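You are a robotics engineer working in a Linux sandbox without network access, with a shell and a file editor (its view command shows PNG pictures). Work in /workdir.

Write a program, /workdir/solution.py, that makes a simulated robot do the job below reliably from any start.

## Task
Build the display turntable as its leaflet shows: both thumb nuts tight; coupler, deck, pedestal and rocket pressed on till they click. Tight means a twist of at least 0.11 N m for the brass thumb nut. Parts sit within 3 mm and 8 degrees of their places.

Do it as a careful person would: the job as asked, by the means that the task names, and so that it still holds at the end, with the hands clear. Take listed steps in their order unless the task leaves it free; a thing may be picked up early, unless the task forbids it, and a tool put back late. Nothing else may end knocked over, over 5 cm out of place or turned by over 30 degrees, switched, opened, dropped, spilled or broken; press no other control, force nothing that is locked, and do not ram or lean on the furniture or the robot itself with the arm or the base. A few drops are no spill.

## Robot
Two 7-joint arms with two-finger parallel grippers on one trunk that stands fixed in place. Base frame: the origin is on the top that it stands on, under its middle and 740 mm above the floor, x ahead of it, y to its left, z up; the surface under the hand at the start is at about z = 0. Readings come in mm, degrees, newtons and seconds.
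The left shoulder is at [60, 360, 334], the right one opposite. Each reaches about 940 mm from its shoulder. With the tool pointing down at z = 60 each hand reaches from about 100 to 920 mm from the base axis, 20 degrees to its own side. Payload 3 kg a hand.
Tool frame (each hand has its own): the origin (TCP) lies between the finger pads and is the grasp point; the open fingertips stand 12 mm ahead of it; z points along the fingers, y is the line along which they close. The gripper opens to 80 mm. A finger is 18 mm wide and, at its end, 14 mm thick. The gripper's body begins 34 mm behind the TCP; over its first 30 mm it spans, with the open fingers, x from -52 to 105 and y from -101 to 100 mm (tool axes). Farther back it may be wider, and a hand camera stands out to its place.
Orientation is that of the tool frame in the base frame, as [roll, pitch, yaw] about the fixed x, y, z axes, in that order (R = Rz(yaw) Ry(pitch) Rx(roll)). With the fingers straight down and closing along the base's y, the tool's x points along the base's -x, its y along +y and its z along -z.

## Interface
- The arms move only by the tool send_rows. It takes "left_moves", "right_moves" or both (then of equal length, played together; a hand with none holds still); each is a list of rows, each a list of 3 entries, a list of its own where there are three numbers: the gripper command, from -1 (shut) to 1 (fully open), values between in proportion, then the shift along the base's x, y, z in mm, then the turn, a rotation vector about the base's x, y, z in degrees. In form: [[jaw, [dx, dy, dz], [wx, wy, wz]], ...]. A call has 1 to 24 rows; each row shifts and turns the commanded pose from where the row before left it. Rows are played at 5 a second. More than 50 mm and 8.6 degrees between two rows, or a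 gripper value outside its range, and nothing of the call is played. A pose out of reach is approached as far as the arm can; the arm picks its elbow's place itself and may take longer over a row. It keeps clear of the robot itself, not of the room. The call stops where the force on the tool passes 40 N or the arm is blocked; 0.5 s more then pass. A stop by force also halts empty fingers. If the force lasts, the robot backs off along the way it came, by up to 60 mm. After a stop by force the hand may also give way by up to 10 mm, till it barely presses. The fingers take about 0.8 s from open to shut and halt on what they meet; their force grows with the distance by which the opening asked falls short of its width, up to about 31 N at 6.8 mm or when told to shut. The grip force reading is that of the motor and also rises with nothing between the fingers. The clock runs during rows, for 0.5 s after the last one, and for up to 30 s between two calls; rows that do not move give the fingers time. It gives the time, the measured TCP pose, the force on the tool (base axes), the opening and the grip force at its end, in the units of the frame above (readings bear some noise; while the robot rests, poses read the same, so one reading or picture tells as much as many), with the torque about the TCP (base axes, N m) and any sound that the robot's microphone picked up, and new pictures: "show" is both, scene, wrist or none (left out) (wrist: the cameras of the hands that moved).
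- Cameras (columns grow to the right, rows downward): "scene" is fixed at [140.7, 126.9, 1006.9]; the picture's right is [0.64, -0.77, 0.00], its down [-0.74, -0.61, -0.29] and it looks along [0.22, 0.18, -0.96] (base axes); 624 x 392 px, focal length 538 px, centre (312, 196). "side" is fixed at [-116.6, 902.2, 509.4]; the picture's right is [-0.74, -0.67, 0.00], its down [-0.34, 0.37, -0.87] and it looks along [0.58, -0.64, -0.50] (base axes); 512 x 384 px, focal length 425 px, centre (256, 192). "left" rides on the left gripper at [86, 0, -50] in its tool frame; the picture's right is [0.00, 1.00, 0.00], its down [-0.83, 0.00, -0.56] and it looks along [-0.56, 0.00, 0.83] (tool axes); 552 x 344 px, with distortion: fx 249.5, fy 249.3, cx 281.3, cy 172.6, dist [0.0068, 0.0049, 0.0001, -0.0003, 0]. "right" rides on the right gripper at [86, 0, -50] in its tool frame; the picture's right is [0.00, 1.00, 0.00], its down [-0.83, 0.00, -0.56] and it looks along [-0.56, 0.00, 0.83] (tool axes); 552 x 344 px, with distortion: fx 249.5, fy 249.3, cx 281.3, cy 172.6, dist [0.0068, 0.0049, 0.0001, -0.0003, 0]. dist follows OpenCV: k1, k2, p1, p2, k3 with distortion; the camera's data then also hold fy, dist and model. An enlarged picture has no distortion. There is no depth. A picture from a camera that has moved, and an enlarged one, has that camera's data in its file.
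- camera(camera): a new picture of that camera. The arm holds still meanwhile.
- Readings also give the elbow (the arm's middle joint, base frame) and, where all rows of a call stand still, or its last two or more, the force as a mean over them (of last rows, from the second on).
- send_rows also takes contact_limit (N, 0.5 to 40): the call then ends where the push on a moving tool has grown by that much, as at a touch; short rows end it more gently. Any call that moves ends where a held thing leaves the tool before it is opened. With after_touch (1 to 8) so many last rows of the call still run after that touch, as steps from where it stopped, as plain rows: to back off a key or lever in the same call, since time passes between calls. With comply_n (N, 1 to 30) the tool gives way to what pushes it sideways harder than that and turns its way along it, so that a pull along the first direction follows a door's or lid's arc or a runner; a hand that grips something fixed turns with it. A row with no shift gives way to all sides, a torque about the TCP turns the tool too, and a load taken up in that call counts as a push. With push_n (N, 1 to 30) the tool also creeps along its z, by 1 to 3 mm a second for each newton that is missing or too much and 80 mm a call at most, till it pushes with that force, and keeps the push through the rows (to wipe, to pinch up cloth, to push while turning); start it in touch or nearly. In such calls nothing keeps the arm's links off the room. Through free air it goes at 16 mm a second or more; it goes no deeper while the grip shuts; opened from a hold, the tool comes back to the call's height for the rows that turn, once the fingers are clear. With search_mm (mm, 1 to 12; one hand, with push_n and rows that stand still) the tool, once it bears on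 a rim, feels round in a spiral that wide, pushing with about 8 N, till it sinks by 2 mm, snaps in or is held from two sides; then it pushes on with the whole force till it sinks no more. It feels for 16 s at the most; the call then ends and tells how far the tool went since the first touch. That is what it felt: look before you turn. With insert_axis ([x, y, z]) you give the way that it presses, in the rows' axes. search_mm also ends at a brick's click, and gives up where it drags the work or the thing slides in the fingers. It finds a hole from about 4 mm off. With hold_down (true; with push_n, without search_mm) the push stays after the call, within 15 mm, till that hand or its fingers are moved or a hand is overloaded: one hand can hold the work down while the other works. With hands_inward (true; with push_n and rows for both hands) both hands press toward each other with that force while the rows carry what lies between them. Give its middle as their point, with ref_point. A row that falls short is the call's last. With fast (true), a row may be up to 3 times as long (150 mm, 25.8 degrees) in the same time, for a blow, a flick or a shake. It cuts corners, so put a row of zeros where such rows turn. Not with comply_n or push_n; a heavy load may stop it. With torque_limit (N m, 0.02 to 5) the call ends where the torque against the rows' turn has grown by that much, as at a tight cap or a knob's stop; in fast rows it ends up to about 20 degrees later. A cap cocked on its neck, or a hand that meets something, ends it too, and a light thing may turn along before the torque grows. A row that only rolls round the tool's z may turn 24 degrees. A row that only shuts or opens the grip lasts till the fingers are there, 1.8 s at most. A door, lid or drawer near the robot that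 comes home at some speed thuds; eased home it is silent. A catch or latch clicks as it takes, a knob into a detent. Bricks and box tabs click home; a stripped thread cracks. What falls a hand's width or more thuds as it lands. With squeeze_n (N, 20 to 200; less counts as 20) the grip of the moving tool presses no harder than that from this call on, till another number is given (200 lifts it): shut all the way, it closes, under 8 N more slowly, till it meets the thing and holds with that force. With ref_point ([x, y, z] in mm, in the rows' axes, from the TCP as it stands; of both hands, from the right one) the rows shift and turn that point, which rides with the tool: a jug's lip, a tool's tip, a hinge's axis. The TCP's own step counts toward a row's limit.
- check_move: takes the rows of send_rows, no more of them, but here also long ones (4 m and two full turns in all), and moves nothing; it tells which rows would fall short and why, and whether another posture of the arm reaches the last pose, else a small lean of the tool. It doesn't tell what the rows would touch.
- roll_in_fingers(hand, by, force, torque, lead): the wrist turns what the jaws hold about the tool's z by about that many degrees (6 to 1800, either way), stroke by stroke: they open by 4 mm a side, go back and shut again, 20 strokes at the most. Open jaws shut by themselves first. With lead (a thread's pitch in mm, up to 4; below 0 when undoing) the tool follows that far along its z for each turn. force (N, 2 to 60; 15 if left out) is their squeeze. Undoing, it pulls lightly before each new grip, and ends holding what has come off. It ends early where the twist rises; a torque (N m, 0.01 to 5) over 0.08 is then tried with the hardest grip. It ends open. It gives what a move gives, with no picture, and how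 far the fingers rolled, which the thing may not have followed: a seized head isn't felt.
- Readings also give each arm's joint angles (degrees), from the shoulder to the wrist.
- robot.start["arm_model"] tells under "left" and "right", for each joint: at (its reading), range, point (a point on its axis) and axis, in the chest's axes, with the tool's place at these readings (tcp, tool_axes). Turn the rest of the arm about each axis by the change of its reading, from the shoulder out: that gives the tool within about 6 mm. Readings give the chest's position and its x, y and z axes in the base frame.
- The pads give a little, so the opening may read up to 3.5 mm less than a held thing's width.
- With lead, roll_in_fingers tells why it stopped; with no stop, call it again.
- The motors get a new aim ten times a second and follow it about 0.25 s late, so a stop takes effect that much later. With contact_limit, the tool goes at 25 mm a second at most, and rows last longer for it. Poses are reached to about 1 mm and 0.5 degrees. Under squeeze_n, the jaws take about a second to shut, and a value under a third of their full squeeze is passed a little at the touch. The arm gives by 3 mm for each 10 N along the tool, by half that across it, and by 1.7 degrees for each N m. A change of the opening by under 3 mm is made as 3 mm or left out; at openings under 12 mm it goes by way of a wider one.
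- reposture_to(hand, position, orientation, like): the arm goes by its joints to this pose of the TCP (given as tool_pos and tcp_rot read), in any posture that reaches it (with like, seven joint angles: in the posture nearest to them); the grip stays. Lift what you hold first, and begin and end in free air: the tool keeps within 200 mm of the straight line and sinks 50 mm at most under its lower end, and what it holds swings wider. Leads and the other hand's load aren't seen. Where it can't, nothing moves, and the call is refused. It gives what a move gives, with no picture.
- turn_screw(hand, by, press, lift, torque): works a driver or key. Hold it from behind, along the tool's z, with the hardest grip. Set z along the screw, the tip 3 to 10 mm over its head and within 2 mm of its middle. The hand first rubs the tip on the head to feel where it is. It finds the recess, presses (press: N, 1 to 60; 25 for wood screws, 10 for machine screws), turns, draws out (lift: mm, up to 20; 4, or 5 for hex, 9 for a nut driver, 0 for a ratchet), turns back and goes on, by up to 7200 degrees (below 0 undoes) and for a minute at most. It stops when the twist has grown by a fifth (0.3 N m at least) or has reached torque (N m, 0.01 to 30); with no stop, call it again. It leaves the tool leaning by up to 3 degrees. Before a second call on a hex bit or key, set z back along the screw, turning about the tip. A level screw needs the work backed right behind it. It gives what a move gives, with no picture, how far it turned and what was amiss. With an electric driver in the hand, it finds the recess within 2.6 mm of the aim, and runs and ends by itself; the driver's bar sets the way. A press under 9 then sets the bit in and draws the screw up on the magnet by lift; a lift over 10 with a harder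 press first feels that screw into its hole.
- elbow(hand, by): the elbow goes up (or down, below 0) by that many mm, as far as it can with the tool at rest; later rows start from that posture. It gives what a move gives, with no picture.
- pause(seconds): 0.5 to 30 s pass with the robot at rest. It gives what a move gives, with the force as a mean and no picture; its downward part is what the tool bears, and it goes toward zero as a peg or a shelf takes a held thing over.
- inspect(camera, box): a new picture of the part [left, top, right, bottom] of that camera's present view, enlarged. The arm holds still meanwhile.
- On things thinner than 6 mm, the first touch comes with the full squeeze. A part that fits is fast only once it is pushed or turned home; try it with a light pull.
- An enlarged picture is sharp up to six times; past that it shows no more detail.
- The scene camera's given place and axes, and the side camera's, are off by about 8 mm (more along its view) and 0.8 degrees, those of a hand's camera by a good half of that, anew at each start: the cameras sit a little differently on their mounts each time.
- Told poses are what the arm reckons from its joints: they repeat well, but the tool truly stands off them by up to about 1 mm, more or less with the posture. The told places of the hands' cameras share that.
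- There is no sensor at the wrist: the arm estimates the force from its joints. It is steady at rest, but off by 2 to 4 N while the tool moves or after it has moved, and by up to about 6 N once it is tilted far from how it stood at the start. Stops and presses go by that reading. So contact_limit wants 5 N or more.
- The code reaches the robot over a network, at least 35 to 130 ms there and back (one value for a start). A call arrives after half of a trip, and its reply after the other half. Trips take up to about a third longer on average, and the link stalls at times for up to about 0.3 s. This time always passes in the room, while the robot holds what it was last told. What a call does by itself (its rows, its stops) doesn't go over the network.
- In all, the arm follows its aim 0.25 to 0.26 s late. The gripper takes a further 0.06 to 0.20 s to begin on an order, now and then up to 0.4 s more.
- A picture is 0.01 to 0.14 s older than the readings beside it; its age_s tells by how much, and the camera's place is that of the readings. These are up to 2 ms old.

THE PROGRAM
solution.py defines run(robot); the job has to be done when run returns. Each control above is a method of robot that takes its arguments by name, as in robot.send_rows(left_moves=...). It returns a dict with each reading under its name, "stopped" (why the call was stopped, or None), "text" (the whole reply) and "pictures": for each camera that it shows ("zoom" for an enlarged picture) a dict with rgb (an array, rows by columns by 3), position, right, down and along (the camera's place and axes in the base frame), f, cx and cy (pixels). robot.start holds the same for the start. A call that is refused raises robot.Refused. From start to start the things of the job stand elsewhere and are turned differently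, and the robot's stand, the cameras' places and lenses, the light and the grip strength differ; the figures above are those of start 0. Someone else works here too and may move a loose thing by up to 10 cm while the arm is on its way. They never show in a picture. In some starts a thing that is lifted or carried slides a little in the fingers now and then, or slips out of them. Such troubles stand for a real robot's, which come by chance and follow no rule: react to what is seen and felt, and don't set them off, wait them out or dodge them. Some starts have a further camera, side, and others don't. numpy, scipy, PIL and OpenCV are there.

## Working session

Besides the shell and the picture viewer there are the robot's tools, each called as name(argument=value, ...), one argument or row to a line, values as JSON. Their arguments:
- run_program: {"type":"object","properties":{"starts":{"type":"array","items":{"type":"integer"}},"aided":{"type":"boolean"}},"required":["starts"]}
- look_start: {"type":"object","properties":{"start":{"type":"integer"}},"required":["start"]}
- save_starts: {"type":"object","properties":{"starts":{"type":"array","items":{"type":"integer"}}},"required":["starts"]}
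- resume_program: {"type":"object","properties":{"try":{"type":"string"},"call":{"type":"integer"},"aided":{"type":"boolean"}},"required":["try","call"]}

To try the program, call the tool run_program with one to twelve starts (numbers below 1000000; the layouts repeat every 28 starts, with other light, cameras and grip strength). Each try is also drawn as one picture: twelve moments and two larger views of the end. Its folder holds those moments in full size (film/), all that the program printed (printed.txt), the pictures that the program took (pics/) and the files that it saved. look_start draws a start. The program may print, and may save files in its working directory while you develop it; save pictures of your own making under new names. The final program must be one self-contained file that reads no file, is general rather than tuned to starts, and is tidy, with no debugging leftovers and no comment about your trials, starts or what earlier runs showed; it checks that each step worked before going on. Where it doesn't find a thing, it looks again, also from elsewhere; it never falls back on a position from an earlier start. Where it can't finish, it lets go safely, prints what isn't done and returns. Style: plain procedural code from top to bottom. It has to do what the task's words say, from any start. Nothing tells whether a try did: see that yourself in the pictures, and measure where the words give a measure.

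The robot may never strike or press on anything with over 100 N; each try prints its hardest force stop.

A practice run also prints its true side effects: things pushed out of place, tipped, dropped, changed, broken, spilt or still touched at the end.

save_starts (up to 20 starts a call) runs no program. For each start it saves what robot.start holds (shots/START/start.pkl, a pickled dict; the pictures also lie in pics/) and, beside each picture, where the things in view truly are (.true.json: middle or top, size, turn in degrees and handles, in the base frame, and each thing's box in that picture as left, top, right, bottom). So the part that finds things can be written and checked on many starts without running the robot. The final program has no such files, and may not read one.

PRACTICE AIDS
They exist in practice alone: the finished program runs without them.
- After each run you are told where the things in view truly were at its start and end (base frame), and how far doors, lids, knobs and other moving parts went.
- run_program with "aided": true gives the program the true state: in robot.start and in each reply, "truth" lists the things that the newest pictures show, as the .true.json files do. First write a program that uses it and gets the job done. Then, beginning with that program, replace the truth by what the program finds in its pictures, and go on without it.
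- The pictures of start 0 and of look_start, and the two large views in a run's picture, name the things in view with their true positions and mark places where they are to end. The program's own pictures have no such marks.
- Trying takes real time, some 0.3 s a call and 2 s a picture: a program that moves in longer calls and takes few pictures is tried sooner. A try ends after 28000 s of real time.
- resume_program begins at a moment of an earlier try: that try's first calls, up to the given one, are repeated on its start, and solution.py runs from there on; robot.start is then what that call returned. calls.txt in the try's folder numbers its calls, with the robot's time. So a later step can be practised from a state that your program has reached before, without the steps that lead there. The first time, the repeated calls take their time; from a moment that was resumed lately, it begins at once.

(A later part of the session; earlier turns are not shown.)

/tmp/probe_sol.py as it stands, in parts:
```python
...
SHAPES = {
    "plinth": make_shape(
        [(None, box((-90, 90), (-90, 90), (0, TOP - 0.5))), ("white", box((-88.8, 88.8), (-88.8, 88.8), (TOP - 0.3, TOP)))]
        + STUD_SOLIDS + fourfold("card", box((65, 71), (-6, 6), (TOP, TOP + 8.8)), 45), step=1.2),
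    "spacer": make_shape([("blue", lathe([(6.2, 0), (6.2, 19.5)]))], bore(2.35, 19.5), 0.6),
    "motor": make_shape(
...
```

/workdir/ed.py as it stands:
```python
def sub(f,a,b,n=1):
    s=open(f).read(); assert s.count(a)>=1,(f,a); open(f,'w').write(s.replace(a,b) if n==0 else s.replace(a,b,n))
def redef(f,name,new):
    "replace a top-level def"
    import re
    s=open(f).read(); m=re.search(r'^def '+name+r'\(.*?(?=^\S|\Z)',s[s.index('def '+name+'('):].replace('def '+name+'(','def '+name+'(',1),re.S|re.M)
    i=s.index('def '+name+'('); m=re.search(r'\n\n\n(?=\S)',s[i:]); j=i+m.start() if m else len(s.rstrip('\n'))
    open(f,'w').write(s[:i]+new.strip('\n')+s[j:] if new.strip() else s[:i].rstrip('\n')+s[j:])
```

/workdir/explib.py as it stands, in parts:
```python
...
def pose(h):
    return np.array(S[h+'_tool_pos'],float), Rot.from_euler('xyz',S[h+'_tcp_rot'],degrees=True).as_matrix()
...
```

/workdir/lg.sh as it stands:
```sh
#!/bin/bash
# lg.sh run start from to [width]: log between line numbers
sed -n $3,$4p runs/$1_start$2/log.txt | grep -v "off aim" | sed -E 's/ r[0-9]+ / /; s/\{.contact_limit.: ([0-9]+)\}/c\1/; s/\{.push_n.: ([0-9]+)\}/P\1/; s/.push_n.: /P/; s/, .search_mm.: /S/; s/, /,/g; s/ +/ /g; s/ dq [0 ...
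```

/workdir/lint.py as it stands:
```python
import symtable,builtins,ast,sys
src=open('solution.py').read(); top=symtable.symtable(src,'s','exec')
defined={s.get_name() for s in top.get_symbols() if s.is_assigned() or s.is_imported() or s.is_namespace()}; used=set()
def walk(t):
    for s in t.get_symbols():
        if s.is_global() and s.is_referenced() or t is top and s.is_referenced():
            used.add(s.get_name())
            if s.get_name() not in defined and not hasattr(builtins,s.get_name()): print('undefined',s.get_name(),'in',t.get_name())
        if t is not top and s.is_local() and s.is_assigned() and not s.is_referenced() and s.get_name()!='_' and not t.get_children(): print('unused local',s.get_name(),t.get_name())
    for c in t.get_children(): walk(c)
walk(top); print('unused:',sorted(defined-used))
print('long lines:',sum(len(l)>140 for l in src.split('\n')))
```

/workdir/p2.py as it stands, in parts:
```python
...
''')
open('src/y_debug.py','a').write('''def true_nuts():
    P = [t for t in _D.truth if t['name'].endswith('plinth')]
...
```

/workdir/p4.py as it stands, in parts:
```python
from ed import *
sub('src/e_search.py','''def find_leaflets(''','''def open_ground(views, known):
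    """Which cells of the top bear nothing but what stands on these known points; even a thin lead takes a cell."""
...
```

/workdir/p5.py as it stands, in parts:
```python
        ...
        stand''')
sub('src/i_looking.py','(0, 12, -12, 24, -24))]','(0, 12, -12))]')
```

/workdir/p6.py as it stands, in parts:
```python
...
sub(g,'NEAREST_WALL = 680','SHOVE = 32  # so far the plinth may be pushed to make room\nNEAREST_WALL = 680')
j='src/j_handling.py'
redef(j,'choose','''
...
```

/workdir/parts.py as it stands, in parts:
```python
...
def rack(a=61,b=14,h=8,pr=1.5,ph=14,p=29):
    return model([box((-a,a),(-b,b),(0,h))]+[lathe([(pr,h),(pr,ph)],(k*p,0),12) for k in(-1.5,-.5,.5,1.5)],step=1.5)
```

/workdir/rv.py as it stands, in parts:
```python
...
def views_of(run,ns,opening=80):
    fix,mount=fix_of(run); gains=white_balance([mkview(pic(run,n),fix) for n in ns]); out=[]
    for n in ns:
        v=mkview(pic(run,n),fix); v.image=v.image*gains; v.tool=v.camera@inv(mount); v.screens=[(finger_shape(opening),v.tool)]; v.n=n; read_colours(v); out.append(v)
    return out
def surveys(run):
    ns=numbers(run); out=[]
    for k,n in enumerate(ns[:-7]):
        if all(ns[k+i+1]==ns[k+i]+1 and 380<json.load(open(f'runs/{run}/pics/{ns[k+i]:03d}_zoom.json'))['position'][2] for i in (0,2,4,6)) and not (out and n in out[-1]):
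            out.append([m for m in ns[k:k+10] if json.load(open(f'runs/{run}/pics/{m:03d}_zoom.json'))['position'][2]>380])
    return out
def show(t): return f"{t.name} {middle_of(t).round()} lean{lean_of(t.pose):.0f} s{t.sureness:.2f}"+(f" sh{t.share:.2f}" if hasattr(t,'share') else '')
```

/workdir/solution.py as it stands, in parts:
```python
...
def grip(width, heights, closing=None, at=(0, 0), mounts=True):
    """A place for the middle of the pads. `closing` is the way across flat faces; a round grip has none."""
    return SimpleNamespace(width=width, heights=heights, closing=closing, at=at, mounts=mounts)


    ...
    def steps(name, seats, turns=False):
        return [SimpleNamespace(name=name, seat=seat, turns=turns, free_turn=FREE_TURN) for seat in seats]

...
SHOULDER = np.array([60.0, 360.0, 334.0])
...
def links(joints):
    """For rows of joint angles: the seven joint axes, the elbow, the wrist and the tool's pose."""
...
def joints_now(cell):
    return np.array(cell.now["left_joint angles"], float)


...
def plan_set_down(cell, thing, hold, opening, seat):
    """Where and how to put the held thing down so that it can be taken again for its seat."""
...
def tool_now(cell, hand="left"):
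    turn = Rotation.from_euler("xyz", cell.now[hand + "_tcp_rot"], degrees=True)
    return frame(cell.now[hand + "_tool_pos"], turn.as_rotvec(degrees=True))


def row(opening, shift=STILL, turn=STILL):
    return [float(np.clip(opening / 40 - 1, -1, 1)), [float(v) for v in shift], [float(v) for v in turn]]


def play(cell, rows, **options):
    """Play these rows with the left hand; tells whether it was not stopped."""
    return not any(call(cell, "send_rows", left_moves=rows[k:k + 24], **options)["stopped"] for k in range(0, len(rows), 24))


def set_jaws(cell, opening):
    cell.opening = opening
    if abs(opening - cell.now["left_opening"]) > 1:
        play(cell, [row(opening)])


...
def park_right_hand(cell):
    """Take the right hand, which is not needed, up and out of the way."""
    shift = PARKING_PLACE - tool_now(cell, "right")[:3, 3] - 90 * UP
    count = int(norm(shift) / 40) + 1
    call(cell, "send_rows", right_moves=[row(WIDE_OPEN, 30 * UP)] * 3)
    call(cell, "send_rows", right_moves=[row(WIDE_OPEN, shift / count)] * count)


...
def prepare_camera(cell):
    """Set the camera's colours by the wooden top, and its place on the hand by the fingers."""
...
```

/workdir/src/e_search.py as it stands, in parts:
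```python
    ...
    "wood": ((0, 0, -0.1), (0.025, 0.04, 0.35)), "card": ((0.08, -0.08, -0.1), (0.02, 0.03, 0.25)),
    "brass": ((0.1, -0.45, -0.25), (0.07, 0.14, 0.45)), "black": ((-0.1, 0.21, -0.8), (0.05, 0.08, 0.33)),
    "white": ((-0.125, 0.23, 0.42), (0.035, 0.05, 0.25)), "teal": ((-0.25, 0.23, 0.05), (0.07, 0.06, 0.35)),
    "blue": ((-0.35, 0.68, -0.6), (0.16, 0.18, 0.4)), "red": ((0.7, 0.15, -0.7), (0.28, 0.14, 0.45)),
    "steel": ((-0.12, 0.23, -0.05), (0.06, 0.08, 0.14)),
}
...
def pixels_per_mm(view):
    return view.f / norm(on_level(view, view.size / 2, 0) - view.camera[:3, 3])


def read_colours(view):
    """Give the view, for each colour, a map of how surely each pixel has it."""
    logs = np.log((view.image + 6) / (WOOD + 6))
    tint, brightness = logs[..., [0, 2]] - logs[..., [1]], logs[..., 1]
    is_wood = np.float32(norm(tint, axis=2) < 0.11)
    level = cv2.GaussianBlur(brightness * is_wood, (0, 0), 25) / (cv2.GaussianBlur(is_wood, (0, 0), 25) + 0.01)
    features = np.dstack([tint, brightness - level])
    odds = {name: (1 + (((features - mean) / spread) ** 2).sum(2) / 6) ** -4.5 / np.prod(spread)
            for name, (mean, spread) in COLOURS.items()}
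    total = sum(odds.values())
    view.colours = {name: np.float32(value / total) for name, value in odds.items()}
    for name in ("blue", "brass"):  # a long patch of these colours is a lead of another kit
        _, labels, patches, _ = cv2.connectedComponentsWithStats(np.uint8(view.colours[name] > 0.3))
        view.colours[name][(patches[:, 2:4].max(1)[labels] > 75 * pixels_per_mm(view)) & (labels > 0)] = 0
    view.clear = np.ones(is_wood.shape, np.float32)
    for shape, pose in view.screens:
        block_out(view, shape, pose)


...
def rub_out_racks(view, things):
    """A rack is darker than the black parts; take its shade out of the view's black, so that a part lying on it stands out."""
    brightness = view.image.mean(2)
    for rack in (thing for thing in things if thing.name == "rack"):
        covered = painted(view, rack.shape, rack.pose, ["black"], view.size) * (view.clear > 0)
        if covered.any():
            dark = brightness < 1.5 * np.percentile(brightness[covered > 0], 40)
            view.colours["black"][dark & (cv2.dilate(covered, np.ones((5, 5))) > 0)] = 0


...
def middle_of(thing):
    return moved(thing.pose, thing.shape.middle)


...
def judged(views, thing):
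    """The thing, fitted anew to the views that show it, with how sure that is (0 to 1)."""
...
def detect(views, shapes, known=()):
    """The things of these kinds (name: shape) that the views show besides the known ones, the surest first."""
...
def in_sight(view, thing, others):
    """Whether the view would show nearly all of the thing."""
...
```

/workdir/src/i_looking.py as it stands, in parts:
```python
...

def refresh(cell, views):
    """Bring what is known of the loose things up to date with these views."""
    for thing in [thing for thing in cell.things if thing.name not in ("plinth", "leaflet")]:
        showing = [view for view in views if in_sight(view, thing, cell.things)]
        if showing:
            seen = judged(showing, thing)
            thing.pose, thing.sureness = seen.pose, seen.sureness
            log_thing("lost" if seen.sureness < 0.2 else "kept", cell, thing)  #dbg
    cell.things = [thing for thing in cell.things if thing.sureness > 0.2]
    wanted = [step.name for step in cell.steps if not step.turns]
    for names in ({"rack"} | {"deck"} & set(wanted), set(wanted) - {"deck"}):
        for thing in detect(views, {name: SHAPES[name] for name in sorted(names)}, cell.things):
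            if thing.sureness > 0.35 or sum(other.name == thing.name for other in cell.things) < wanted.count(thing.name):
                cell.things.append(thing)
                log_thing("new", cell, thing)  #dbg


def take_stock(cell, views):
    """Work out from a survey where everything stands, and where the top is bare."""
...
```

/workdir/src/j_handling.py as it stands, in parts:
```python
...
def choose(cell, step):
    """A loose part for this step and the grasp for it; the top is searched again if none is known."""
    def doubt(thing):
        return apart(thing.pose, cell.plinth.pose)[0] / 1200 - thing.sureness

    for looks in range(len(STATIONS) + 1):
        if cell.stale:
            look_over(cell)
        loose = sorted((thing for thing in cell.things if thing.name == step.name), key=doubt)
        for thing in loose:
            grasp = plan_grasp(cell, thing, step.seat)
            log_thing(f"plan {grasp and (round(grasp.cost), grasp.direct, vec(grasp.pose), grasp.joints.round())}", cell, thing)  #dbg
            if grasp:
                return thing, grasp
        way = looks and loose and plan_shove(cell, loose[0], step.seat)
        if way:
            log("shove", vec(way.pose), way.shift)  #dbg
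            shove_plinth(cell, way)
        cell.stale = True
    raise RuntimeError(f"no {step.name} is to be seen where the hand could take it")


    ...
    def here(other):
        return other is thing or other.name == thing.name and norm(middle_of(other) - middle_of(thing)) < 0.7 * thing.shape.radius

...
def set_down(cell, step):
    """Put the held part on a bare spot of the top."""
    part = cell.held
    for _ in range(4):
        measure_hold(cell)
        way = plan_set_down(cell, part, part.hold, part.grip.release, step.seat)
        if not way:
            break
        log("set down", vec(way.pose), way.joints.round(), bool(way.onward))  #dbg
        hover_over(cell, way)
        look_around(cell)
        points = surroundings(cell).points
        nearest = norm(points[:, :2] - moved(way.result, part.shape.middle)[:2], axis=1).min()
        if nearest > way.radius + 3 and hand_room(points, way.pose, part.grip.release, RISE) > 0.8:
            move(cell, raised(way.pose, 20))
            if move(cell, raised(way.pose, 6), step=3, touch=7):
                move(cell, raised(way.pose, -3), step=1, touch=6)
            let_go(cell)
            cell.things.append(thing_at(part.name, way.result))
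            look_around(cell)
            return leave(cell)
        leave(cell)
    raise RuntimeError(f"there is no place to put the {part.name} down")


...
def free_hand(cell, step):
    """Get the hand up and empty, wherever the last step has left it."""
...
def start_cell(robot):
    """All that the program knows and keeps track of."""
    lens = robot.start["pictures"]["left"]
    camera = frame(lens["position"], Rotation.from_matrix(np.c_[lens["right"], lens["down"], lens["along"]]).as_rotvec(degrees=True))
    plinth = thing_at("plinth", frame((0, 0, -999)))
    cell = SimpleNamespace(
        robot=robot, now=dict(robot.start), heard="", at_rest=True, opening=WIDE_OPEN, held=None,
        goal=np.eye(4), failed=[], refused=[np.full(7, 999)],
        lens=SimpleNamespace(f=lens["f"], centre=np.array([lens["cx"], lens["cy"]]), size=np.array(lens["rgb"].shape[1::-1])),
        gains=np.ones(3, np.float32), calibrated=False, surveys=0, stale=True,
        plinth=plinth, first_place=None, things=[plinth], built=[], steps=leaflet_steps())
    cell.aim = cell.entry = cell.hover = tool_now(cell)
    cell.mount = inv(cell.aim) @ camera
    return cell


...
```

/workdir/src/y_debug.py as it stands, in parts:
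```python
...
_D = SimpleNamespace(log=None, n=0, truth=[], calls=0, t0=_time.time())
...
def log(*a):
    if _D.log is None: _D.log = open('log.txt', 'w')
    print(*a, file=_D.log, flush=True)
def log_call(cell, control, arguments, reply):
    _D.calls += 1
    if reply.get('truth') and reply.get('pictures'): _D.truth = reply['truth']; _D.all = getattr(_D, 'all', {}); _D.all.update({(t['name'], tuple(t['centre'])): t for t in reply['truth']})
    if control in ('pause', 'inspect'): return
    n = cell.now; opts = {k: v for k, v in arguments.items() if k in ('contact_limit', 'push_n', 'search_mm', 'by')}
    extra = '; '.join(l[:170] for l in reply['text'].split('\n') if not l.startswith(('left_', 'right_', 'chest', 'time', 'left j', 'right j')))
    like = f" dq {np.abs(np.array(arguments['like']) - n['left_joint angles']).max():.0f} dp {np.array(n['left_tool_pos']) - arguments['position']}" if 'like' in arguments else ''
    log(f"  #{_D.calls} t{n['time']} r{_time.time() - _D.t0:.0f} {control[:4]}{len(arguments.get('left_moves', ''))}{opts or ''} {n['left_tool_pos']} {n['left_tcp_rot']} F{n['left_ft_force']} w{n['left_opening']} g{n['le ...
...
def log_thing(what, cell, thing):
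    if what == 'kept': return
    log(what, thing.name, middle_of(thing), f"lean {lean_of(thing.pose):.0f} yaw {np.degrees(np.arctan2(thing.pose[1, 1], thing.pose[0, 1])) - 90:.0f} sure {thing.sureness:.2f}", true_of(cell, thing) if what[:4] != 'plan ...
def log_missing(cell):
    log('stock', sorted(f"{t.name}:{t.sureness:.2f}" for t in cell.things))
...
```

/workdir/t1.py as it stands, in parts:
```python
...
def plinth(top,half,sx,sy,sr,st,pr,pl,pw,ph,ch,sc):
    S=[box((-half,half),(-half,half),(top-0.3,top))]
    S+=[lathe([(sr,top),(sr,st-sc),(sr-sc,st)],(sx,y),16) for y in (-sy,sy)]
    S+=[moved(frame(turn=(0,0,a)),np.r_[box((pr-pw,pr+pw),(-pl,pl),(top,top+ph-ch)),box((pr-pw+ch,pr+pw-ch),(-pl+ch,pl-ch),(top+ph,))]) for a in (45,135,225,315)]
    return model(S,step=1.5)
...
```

```bash
cd /workdir; export OMP_NUM_THREADS=1 OPENBLAS_NUM_THREADS=1; python - <<'E'
from ed import *
E='src/e_search.py'
sub(E,'"black": ((-0.1, 0.21, -0.8), (0.05, 0.08, 0.33))','"black": ((-0.1, 0.21, -0.7), (0.045, 0.075, 0.33))')
sub(E,'"steel": ((-0.12, 0.23, -0.05), (0.06, 0.08, 0.14))','"steel": ((-0.12, 0.23, 0), (0.06, 0.08, 0.1))')
sub(E,"cv2.dilate(covered, np.ones((5, 5)))","cv2.dilate(covered, np.ones((int(6 * pixels_per_mm(view)) | 1,) * 2))")
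I='src/i_looking.py'
redef(I,'refresh','''def refresh(cell, views):
    """Bring what is known of the loose things up to date with these views: first what others may lie on, then the rest."""
    wanted = [step.name for step in cell.steps if not step.turns]
    for names in ({"rack"} | {"deck"} & set(wanted), set(wanted) - {"deck"}):
        for thing in [thing for thing in cell.things if thing.name in names]:
            showing = [view for view in views if in_sight(view, thing, cell.things)]
            if showing:
                seen = judged(showing, thing)
                thing.pose, thing.sureness = seen.pose, seen.sureness
                log_thing("lost" if seen.sureness < 0.2 else "kept", cell, thing)  #dbg
        cell.things = [thing for thing in cell.things if thing.sureness > 0.2]
        for thing in detect(views, {name: SHAPES[name] for name in sorted(names)}, cell.things):
            if thing.sureness > 0.35 or sum(other.name == thing.name for other in cell.things) < wanted.count(thing.name):
                cell.things.append(thing)
                log_thing("new", cell, thing)  #dbg
        for view in views if "rack" in names else ():
            rub_out_racks(view, cell.things)
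''')
J='src/j_handling.py'
sub(J,"""    read_colours(view)
    cell.things = [other for other in cell.things if not here(other)]""","""    read_colours(view)
    rub_out_racks(view, cell.things)
    cell.things = [other for other in cell.things if not here(other)]""")
E
cat > t34.py <<'E'
from rv import *
run='043_start134'; S=surveys(run)
for ns in S[-4:]:
    V=views_of(run,ns); rack=detect(V,{'rack':SHAPES['rack']})[0]
    for v in V: rub_out_racks(v,[rack])
    print(show(rack),[show(t) for t in detect(V,{n:SHAPES[n] for n in ('post','coupler','pedestal')},[rack]) if norm(middle_of(t)[:2]-rack.pose[:2,3])<110])
E
python t34.py; cat o1.txt | tail -n +4
```

```text
rack [390. 376.   7.] lean0 s0.72 sh0.85 ['post [400. 349.  18.] lean90 s0.39 sh0.80']
rack [390. 376.   7.] lean0 s0.66 sh0.83 ['post [400. 349.  18.] lean90 s0.32 sh0.71']
rack [390. 377.   7.] lean0 s0.62 sh0.72 ['post [400. 349.  18.] lean90 s0.32 sh0.76']
rack [390. 376.   7.] lean0 s0.77 sh0.89 ['post [400. 349.  18.] lean90 s0.36 sh0.77']
7 41s spa:14 spa:28 mot:72p-10f>f26>p-10 nut:28[120 c65] nut:31[120 c83] pos:34 pos:31 pos:59p5>f40>p5 pos:85p-10>p-10 cou:73p55(S p55 l0):25 dec:25 ped:44 roc:110p40>p-62
8 44s spa:17 spa:32 mot:70p5f>p5 nut:11[96 c69] nut:73~3[96 c85] pos:55p-5>p-5 pos:22 pos:58>f39 pos<3>:169p55(S p55 l0):41 cou:51f dec:30 ped:36 roc:23p10(S p10 l102):108p40f>p-62
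9 59s spa:48>f38 spa:81>f81 mot:79f>f48~3 nut:45>f39[120 c91f] nut:144f>f70[96 c131f] pos:90p55(S p55 l0):64>f44 pos:70p-15>p-15 pos:123p20>p20 pos:123p-10f>f49>p-10 cou:67f>f36 dec:124f>f53 ped:87>f72 roc:122p35>p-60
10 55s spa:19 spa:29 mot:75p45(S p45 l0):79p-5>p-5 nut:51f[120 c67] nut:28[120 c82] pos:28 pos:48f pos:51>f39 pos:61f cou:72p50(S p50 l0):41 dec:18 ped:44 roc<6>:96p-5(S p-5 l102):102p45>p-57
11 86s spa:50>f40 spa:102f>f30 mot:52>f48 nut:94p-25(S p55 l10):60[96 c99] nut:44>f39[96 c93f] pos:78p-25(S p-25 l0):46>f40 pos:33 pos:47>f42 pos:87p10f>f25>p10 cou:74p55(S p55 l0):68 dec:48 ped:54 roc:60
12 38s spa:37~3 spa:53>f38 mot:48>f46 nut:48[96 c80] nut:54>f40[96 c93f] pos:43 pos:55p10f>p10 pos:50p5>f38>p5 pos:80>f49 cou:43 dec:108f ped:46 roc:117p40>p-62
13 50s spa:87f spa:30 mot:65f nut:9[120 c66] nut:29[120 c83] pos:24 pos:26 pos:125f>f31 pos:143p-10f>p-10 cou:69p50(S p50 l0):50 dec:20 ped:29 roc:6(S p-0 l102):110p45>p-57
21 49s spa:19 spa:61f mot:64f nut:70p45(S p45 l0):63[120 c67] nut:30[120 c82] pos:110p15>p15 pos:14 pos:65p20>p20 pos:27 cou:77p55(S p55 l0):23 dec:18 ped:35 roc:112p45>p-57
```

```bash
cd /workdir; cat build.sh; cat > src/z_drop.py <<'E'


_travel = travel
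_D.dropped = set()
MOST_FAILURES = 4
def travel(cell, goal):
    key = len(cell.steps)
    if cell.held and key not in _D.dropped:
        _D.dropped.add(key)
        rng = np.random.default_rng(int(abs(cell.plinth.pose[0, 3]) * 1000) + key)
        if rng.random() < (0.5 if cell.held.name in ('post', 'spacer', 'nut') else 0.9):
            here = tool_now(cell); there = links(goal[None])[3][0]
            way = (there - here)[:3, 3] * (1, 1, 0)
            if norm(way) < 60: way = np.r_[rng.normal(0, 40, 2), 0]
            if norm(here[:2, 3] + way[:2] - SHOULDER[:2]) < 300: way = way * 0.4
            way = way * rng.uniform(0.2, 0.75); way *= min(1, 220 / norm(way))
            n = max(2, int(norm(way) / 32)); turn = np.r_[rng.normal(0, 9, 2), rng.normal(0, 12)]; turn *= min(1, 7 * n / norm(turn))
            if here[2, 3] < 170: turn *= 0; way[2] = 25
            name, w, cell.held = cell.held.name, cell.held.grip.width + 16, None
            play(cell, [row(0 if k < n - 2 else w, way / n, turn / n) for k in range(n)] + [row(w)] * 3)
            cell.opening, cell.stale = w, True
            cell.aim = cell.entry = cell.hover = tool_now(cell)
            log('DROP', name, tool_now(cell)[:3, 3]); _D.last = name
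            cell.failed = cell.failed[:-1]
            raise RuntimeError('test drop')
    _travel(cell, goal)
_look_over = look_over
def look_over(cell):
    _D.all = {}
    try: _look_over(cell)
    finally:
        log('LIES', [(t['centre'], t['yaw'], t['tilt']) for t in _D.all.values() if t['name'].endswith(cell.steps[0].name) and 'tilt' in t])
def run(robot):
    cell = start_cell(robot)
    park_right_hand(cell)
    while cell.steps:
        step = cell.steps[0]
        log("=====", step.name, step.turns, cell.now["time"])
        try:
            free_hand(cell, step)
            if not cell.calibrated:
                prepare_camera(cell)
            if cell.stale:
                look_over(cell)
            (tighten if step.turns else install)(cell, step)
            cell.steps, cell.failed = cell.steps[1:], []
        except RuntimeError as trouble:
            log("TROUBLE", trouble)
            if 'test drop' not in str(trouble):
                print(f"{step.name}: {trouble}.")
                cell.failed.append(cell.goal)
            if len(cell.failed) >= MOST_FAILURES or 'is to be seen' in str(trouble):
                log('GIVEUP', step.name); print('GIVEUP', step.name)
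                if step.name in ('deck', 'pedestal', 'rocket', 'coupler'): break
                rest = [s for s in cell.steps[1:] if s.name == 'post'] if step.name in ('spacer', 'motor') else [s for s in cell.steps[1:] if not s.turns]
                cell.steps, cell.failed = rest, []
                if cell.held:
                    cell.held = None; set_jaws(cell, 60)
    print('end', len(cell.built))
E
python - <<'E'
from ed import *
sub('src/y_debug.py',"def log_missing(cell):","""def dump(cell):
    _pickle.dump(dict(things=[(t.name, t.pose, t.sureness) for t in cell.things], built=cell.built, ground=np.packbits(cell.ground), failed=cell.failed, refused=cell.refused, first=cell.first_place, joints=joints_now(cell), opening=cell.now['left_opening'], left=len(cell.steps), held=cell.held and (cell.held.name, cell.held.pose, cell.held.hold, cell.held.grip)), open(f'cell_{_D.calls:04d}.pkl', 'wb'))
def log_missing(cell):""")
sub('src/j_handling.py',"""        loose = sorted(""","""        dump(cell)  #dbg
        loose = sorted(""")
sub('src/j_handling.py',"""        way = plan_set_down(cell, part,""","""        dump(cell)  #dbg
        way = plan_set_down(cell, part,""")
sub('src/y_debug.py',"""dp {np.array(n['left_tool_pos']) - arguments['position']}\"""","""dp {np.array(n['left_tool_pos']) - arguments['position']} q{np.round(n['left_joint angles'])} like{np.round(arguments['like'])}\"""")
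sub('lg.sh',r"""s/ dq [0-9] dp [^]]*\]//;""",r"""s/ dq [0-9] dp [^]]*\] q[^]]*\] like[^]]*\]//; s/ dq [0-9] dp [^]]*\]//;""")
E
./build.sh; python lint.py | tail -5; cat src/z_drop.py >> solution.py; python -c "import solution"; tail -4 o1.txt
```

```text
#!/bin/bash
# ./build.sh -> solution.py with logging; ./build.sh final -> the tidy one
if [ "$1" = final ]; then cat src/[a-x]_*.py | grep -v '#dbg$' > solution.py; else cat src/[a-y]_*.py > solution.py; fi
python -m py_compile solution.py && wc -l solution.py
1791 solution.py
unused local upright set_down_pose
unused local side finger_marks
unused local m true_of
unused: ['_os', 'run']
long lines: 16
12 38s spa:37~3 spa:53>f38 mot:48>f46 nut:48[96 c80] nut:54>f40[96 c93f] pos:43 pos:55p10f>p10 pos:50p5>f38>p5 pos:80>f49 cou:43 dec:108f ped:46 roc:117p40>p-62
13 50s spa:87f spa:30 mot:65f nut:9[120 c66] nut:29[120 c83] pos:24 pos:26 pos:125f>f31 pos:143p-10f>p-10 cou:69p50(S p50 l0):50 dec:20 ped:29 roc:6(S p-0 l102):110p45>p-57
21 49s spa:19 spa:61f mot:64f nut:70p45(S p45 l0):63[120 c67] nut:30[120 c82] pos:110p15>p15 pos:14 pos:65p20>p20 pos:27 cou:77p55(S p55 l0):23 dec:18 ped:35 roc:112p45>p-57
24 34s spa:28 spa:29 mot:63p30(S p30 l0):19 nut:7[120 c68] nut:76p45(S p45 l0):86[120 c82] pos:25 pos:30 pos:45>f38 pos:57 cou:47f dec:17 ped:29 roc:7(S p-0 l102):105p45>p-57
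```

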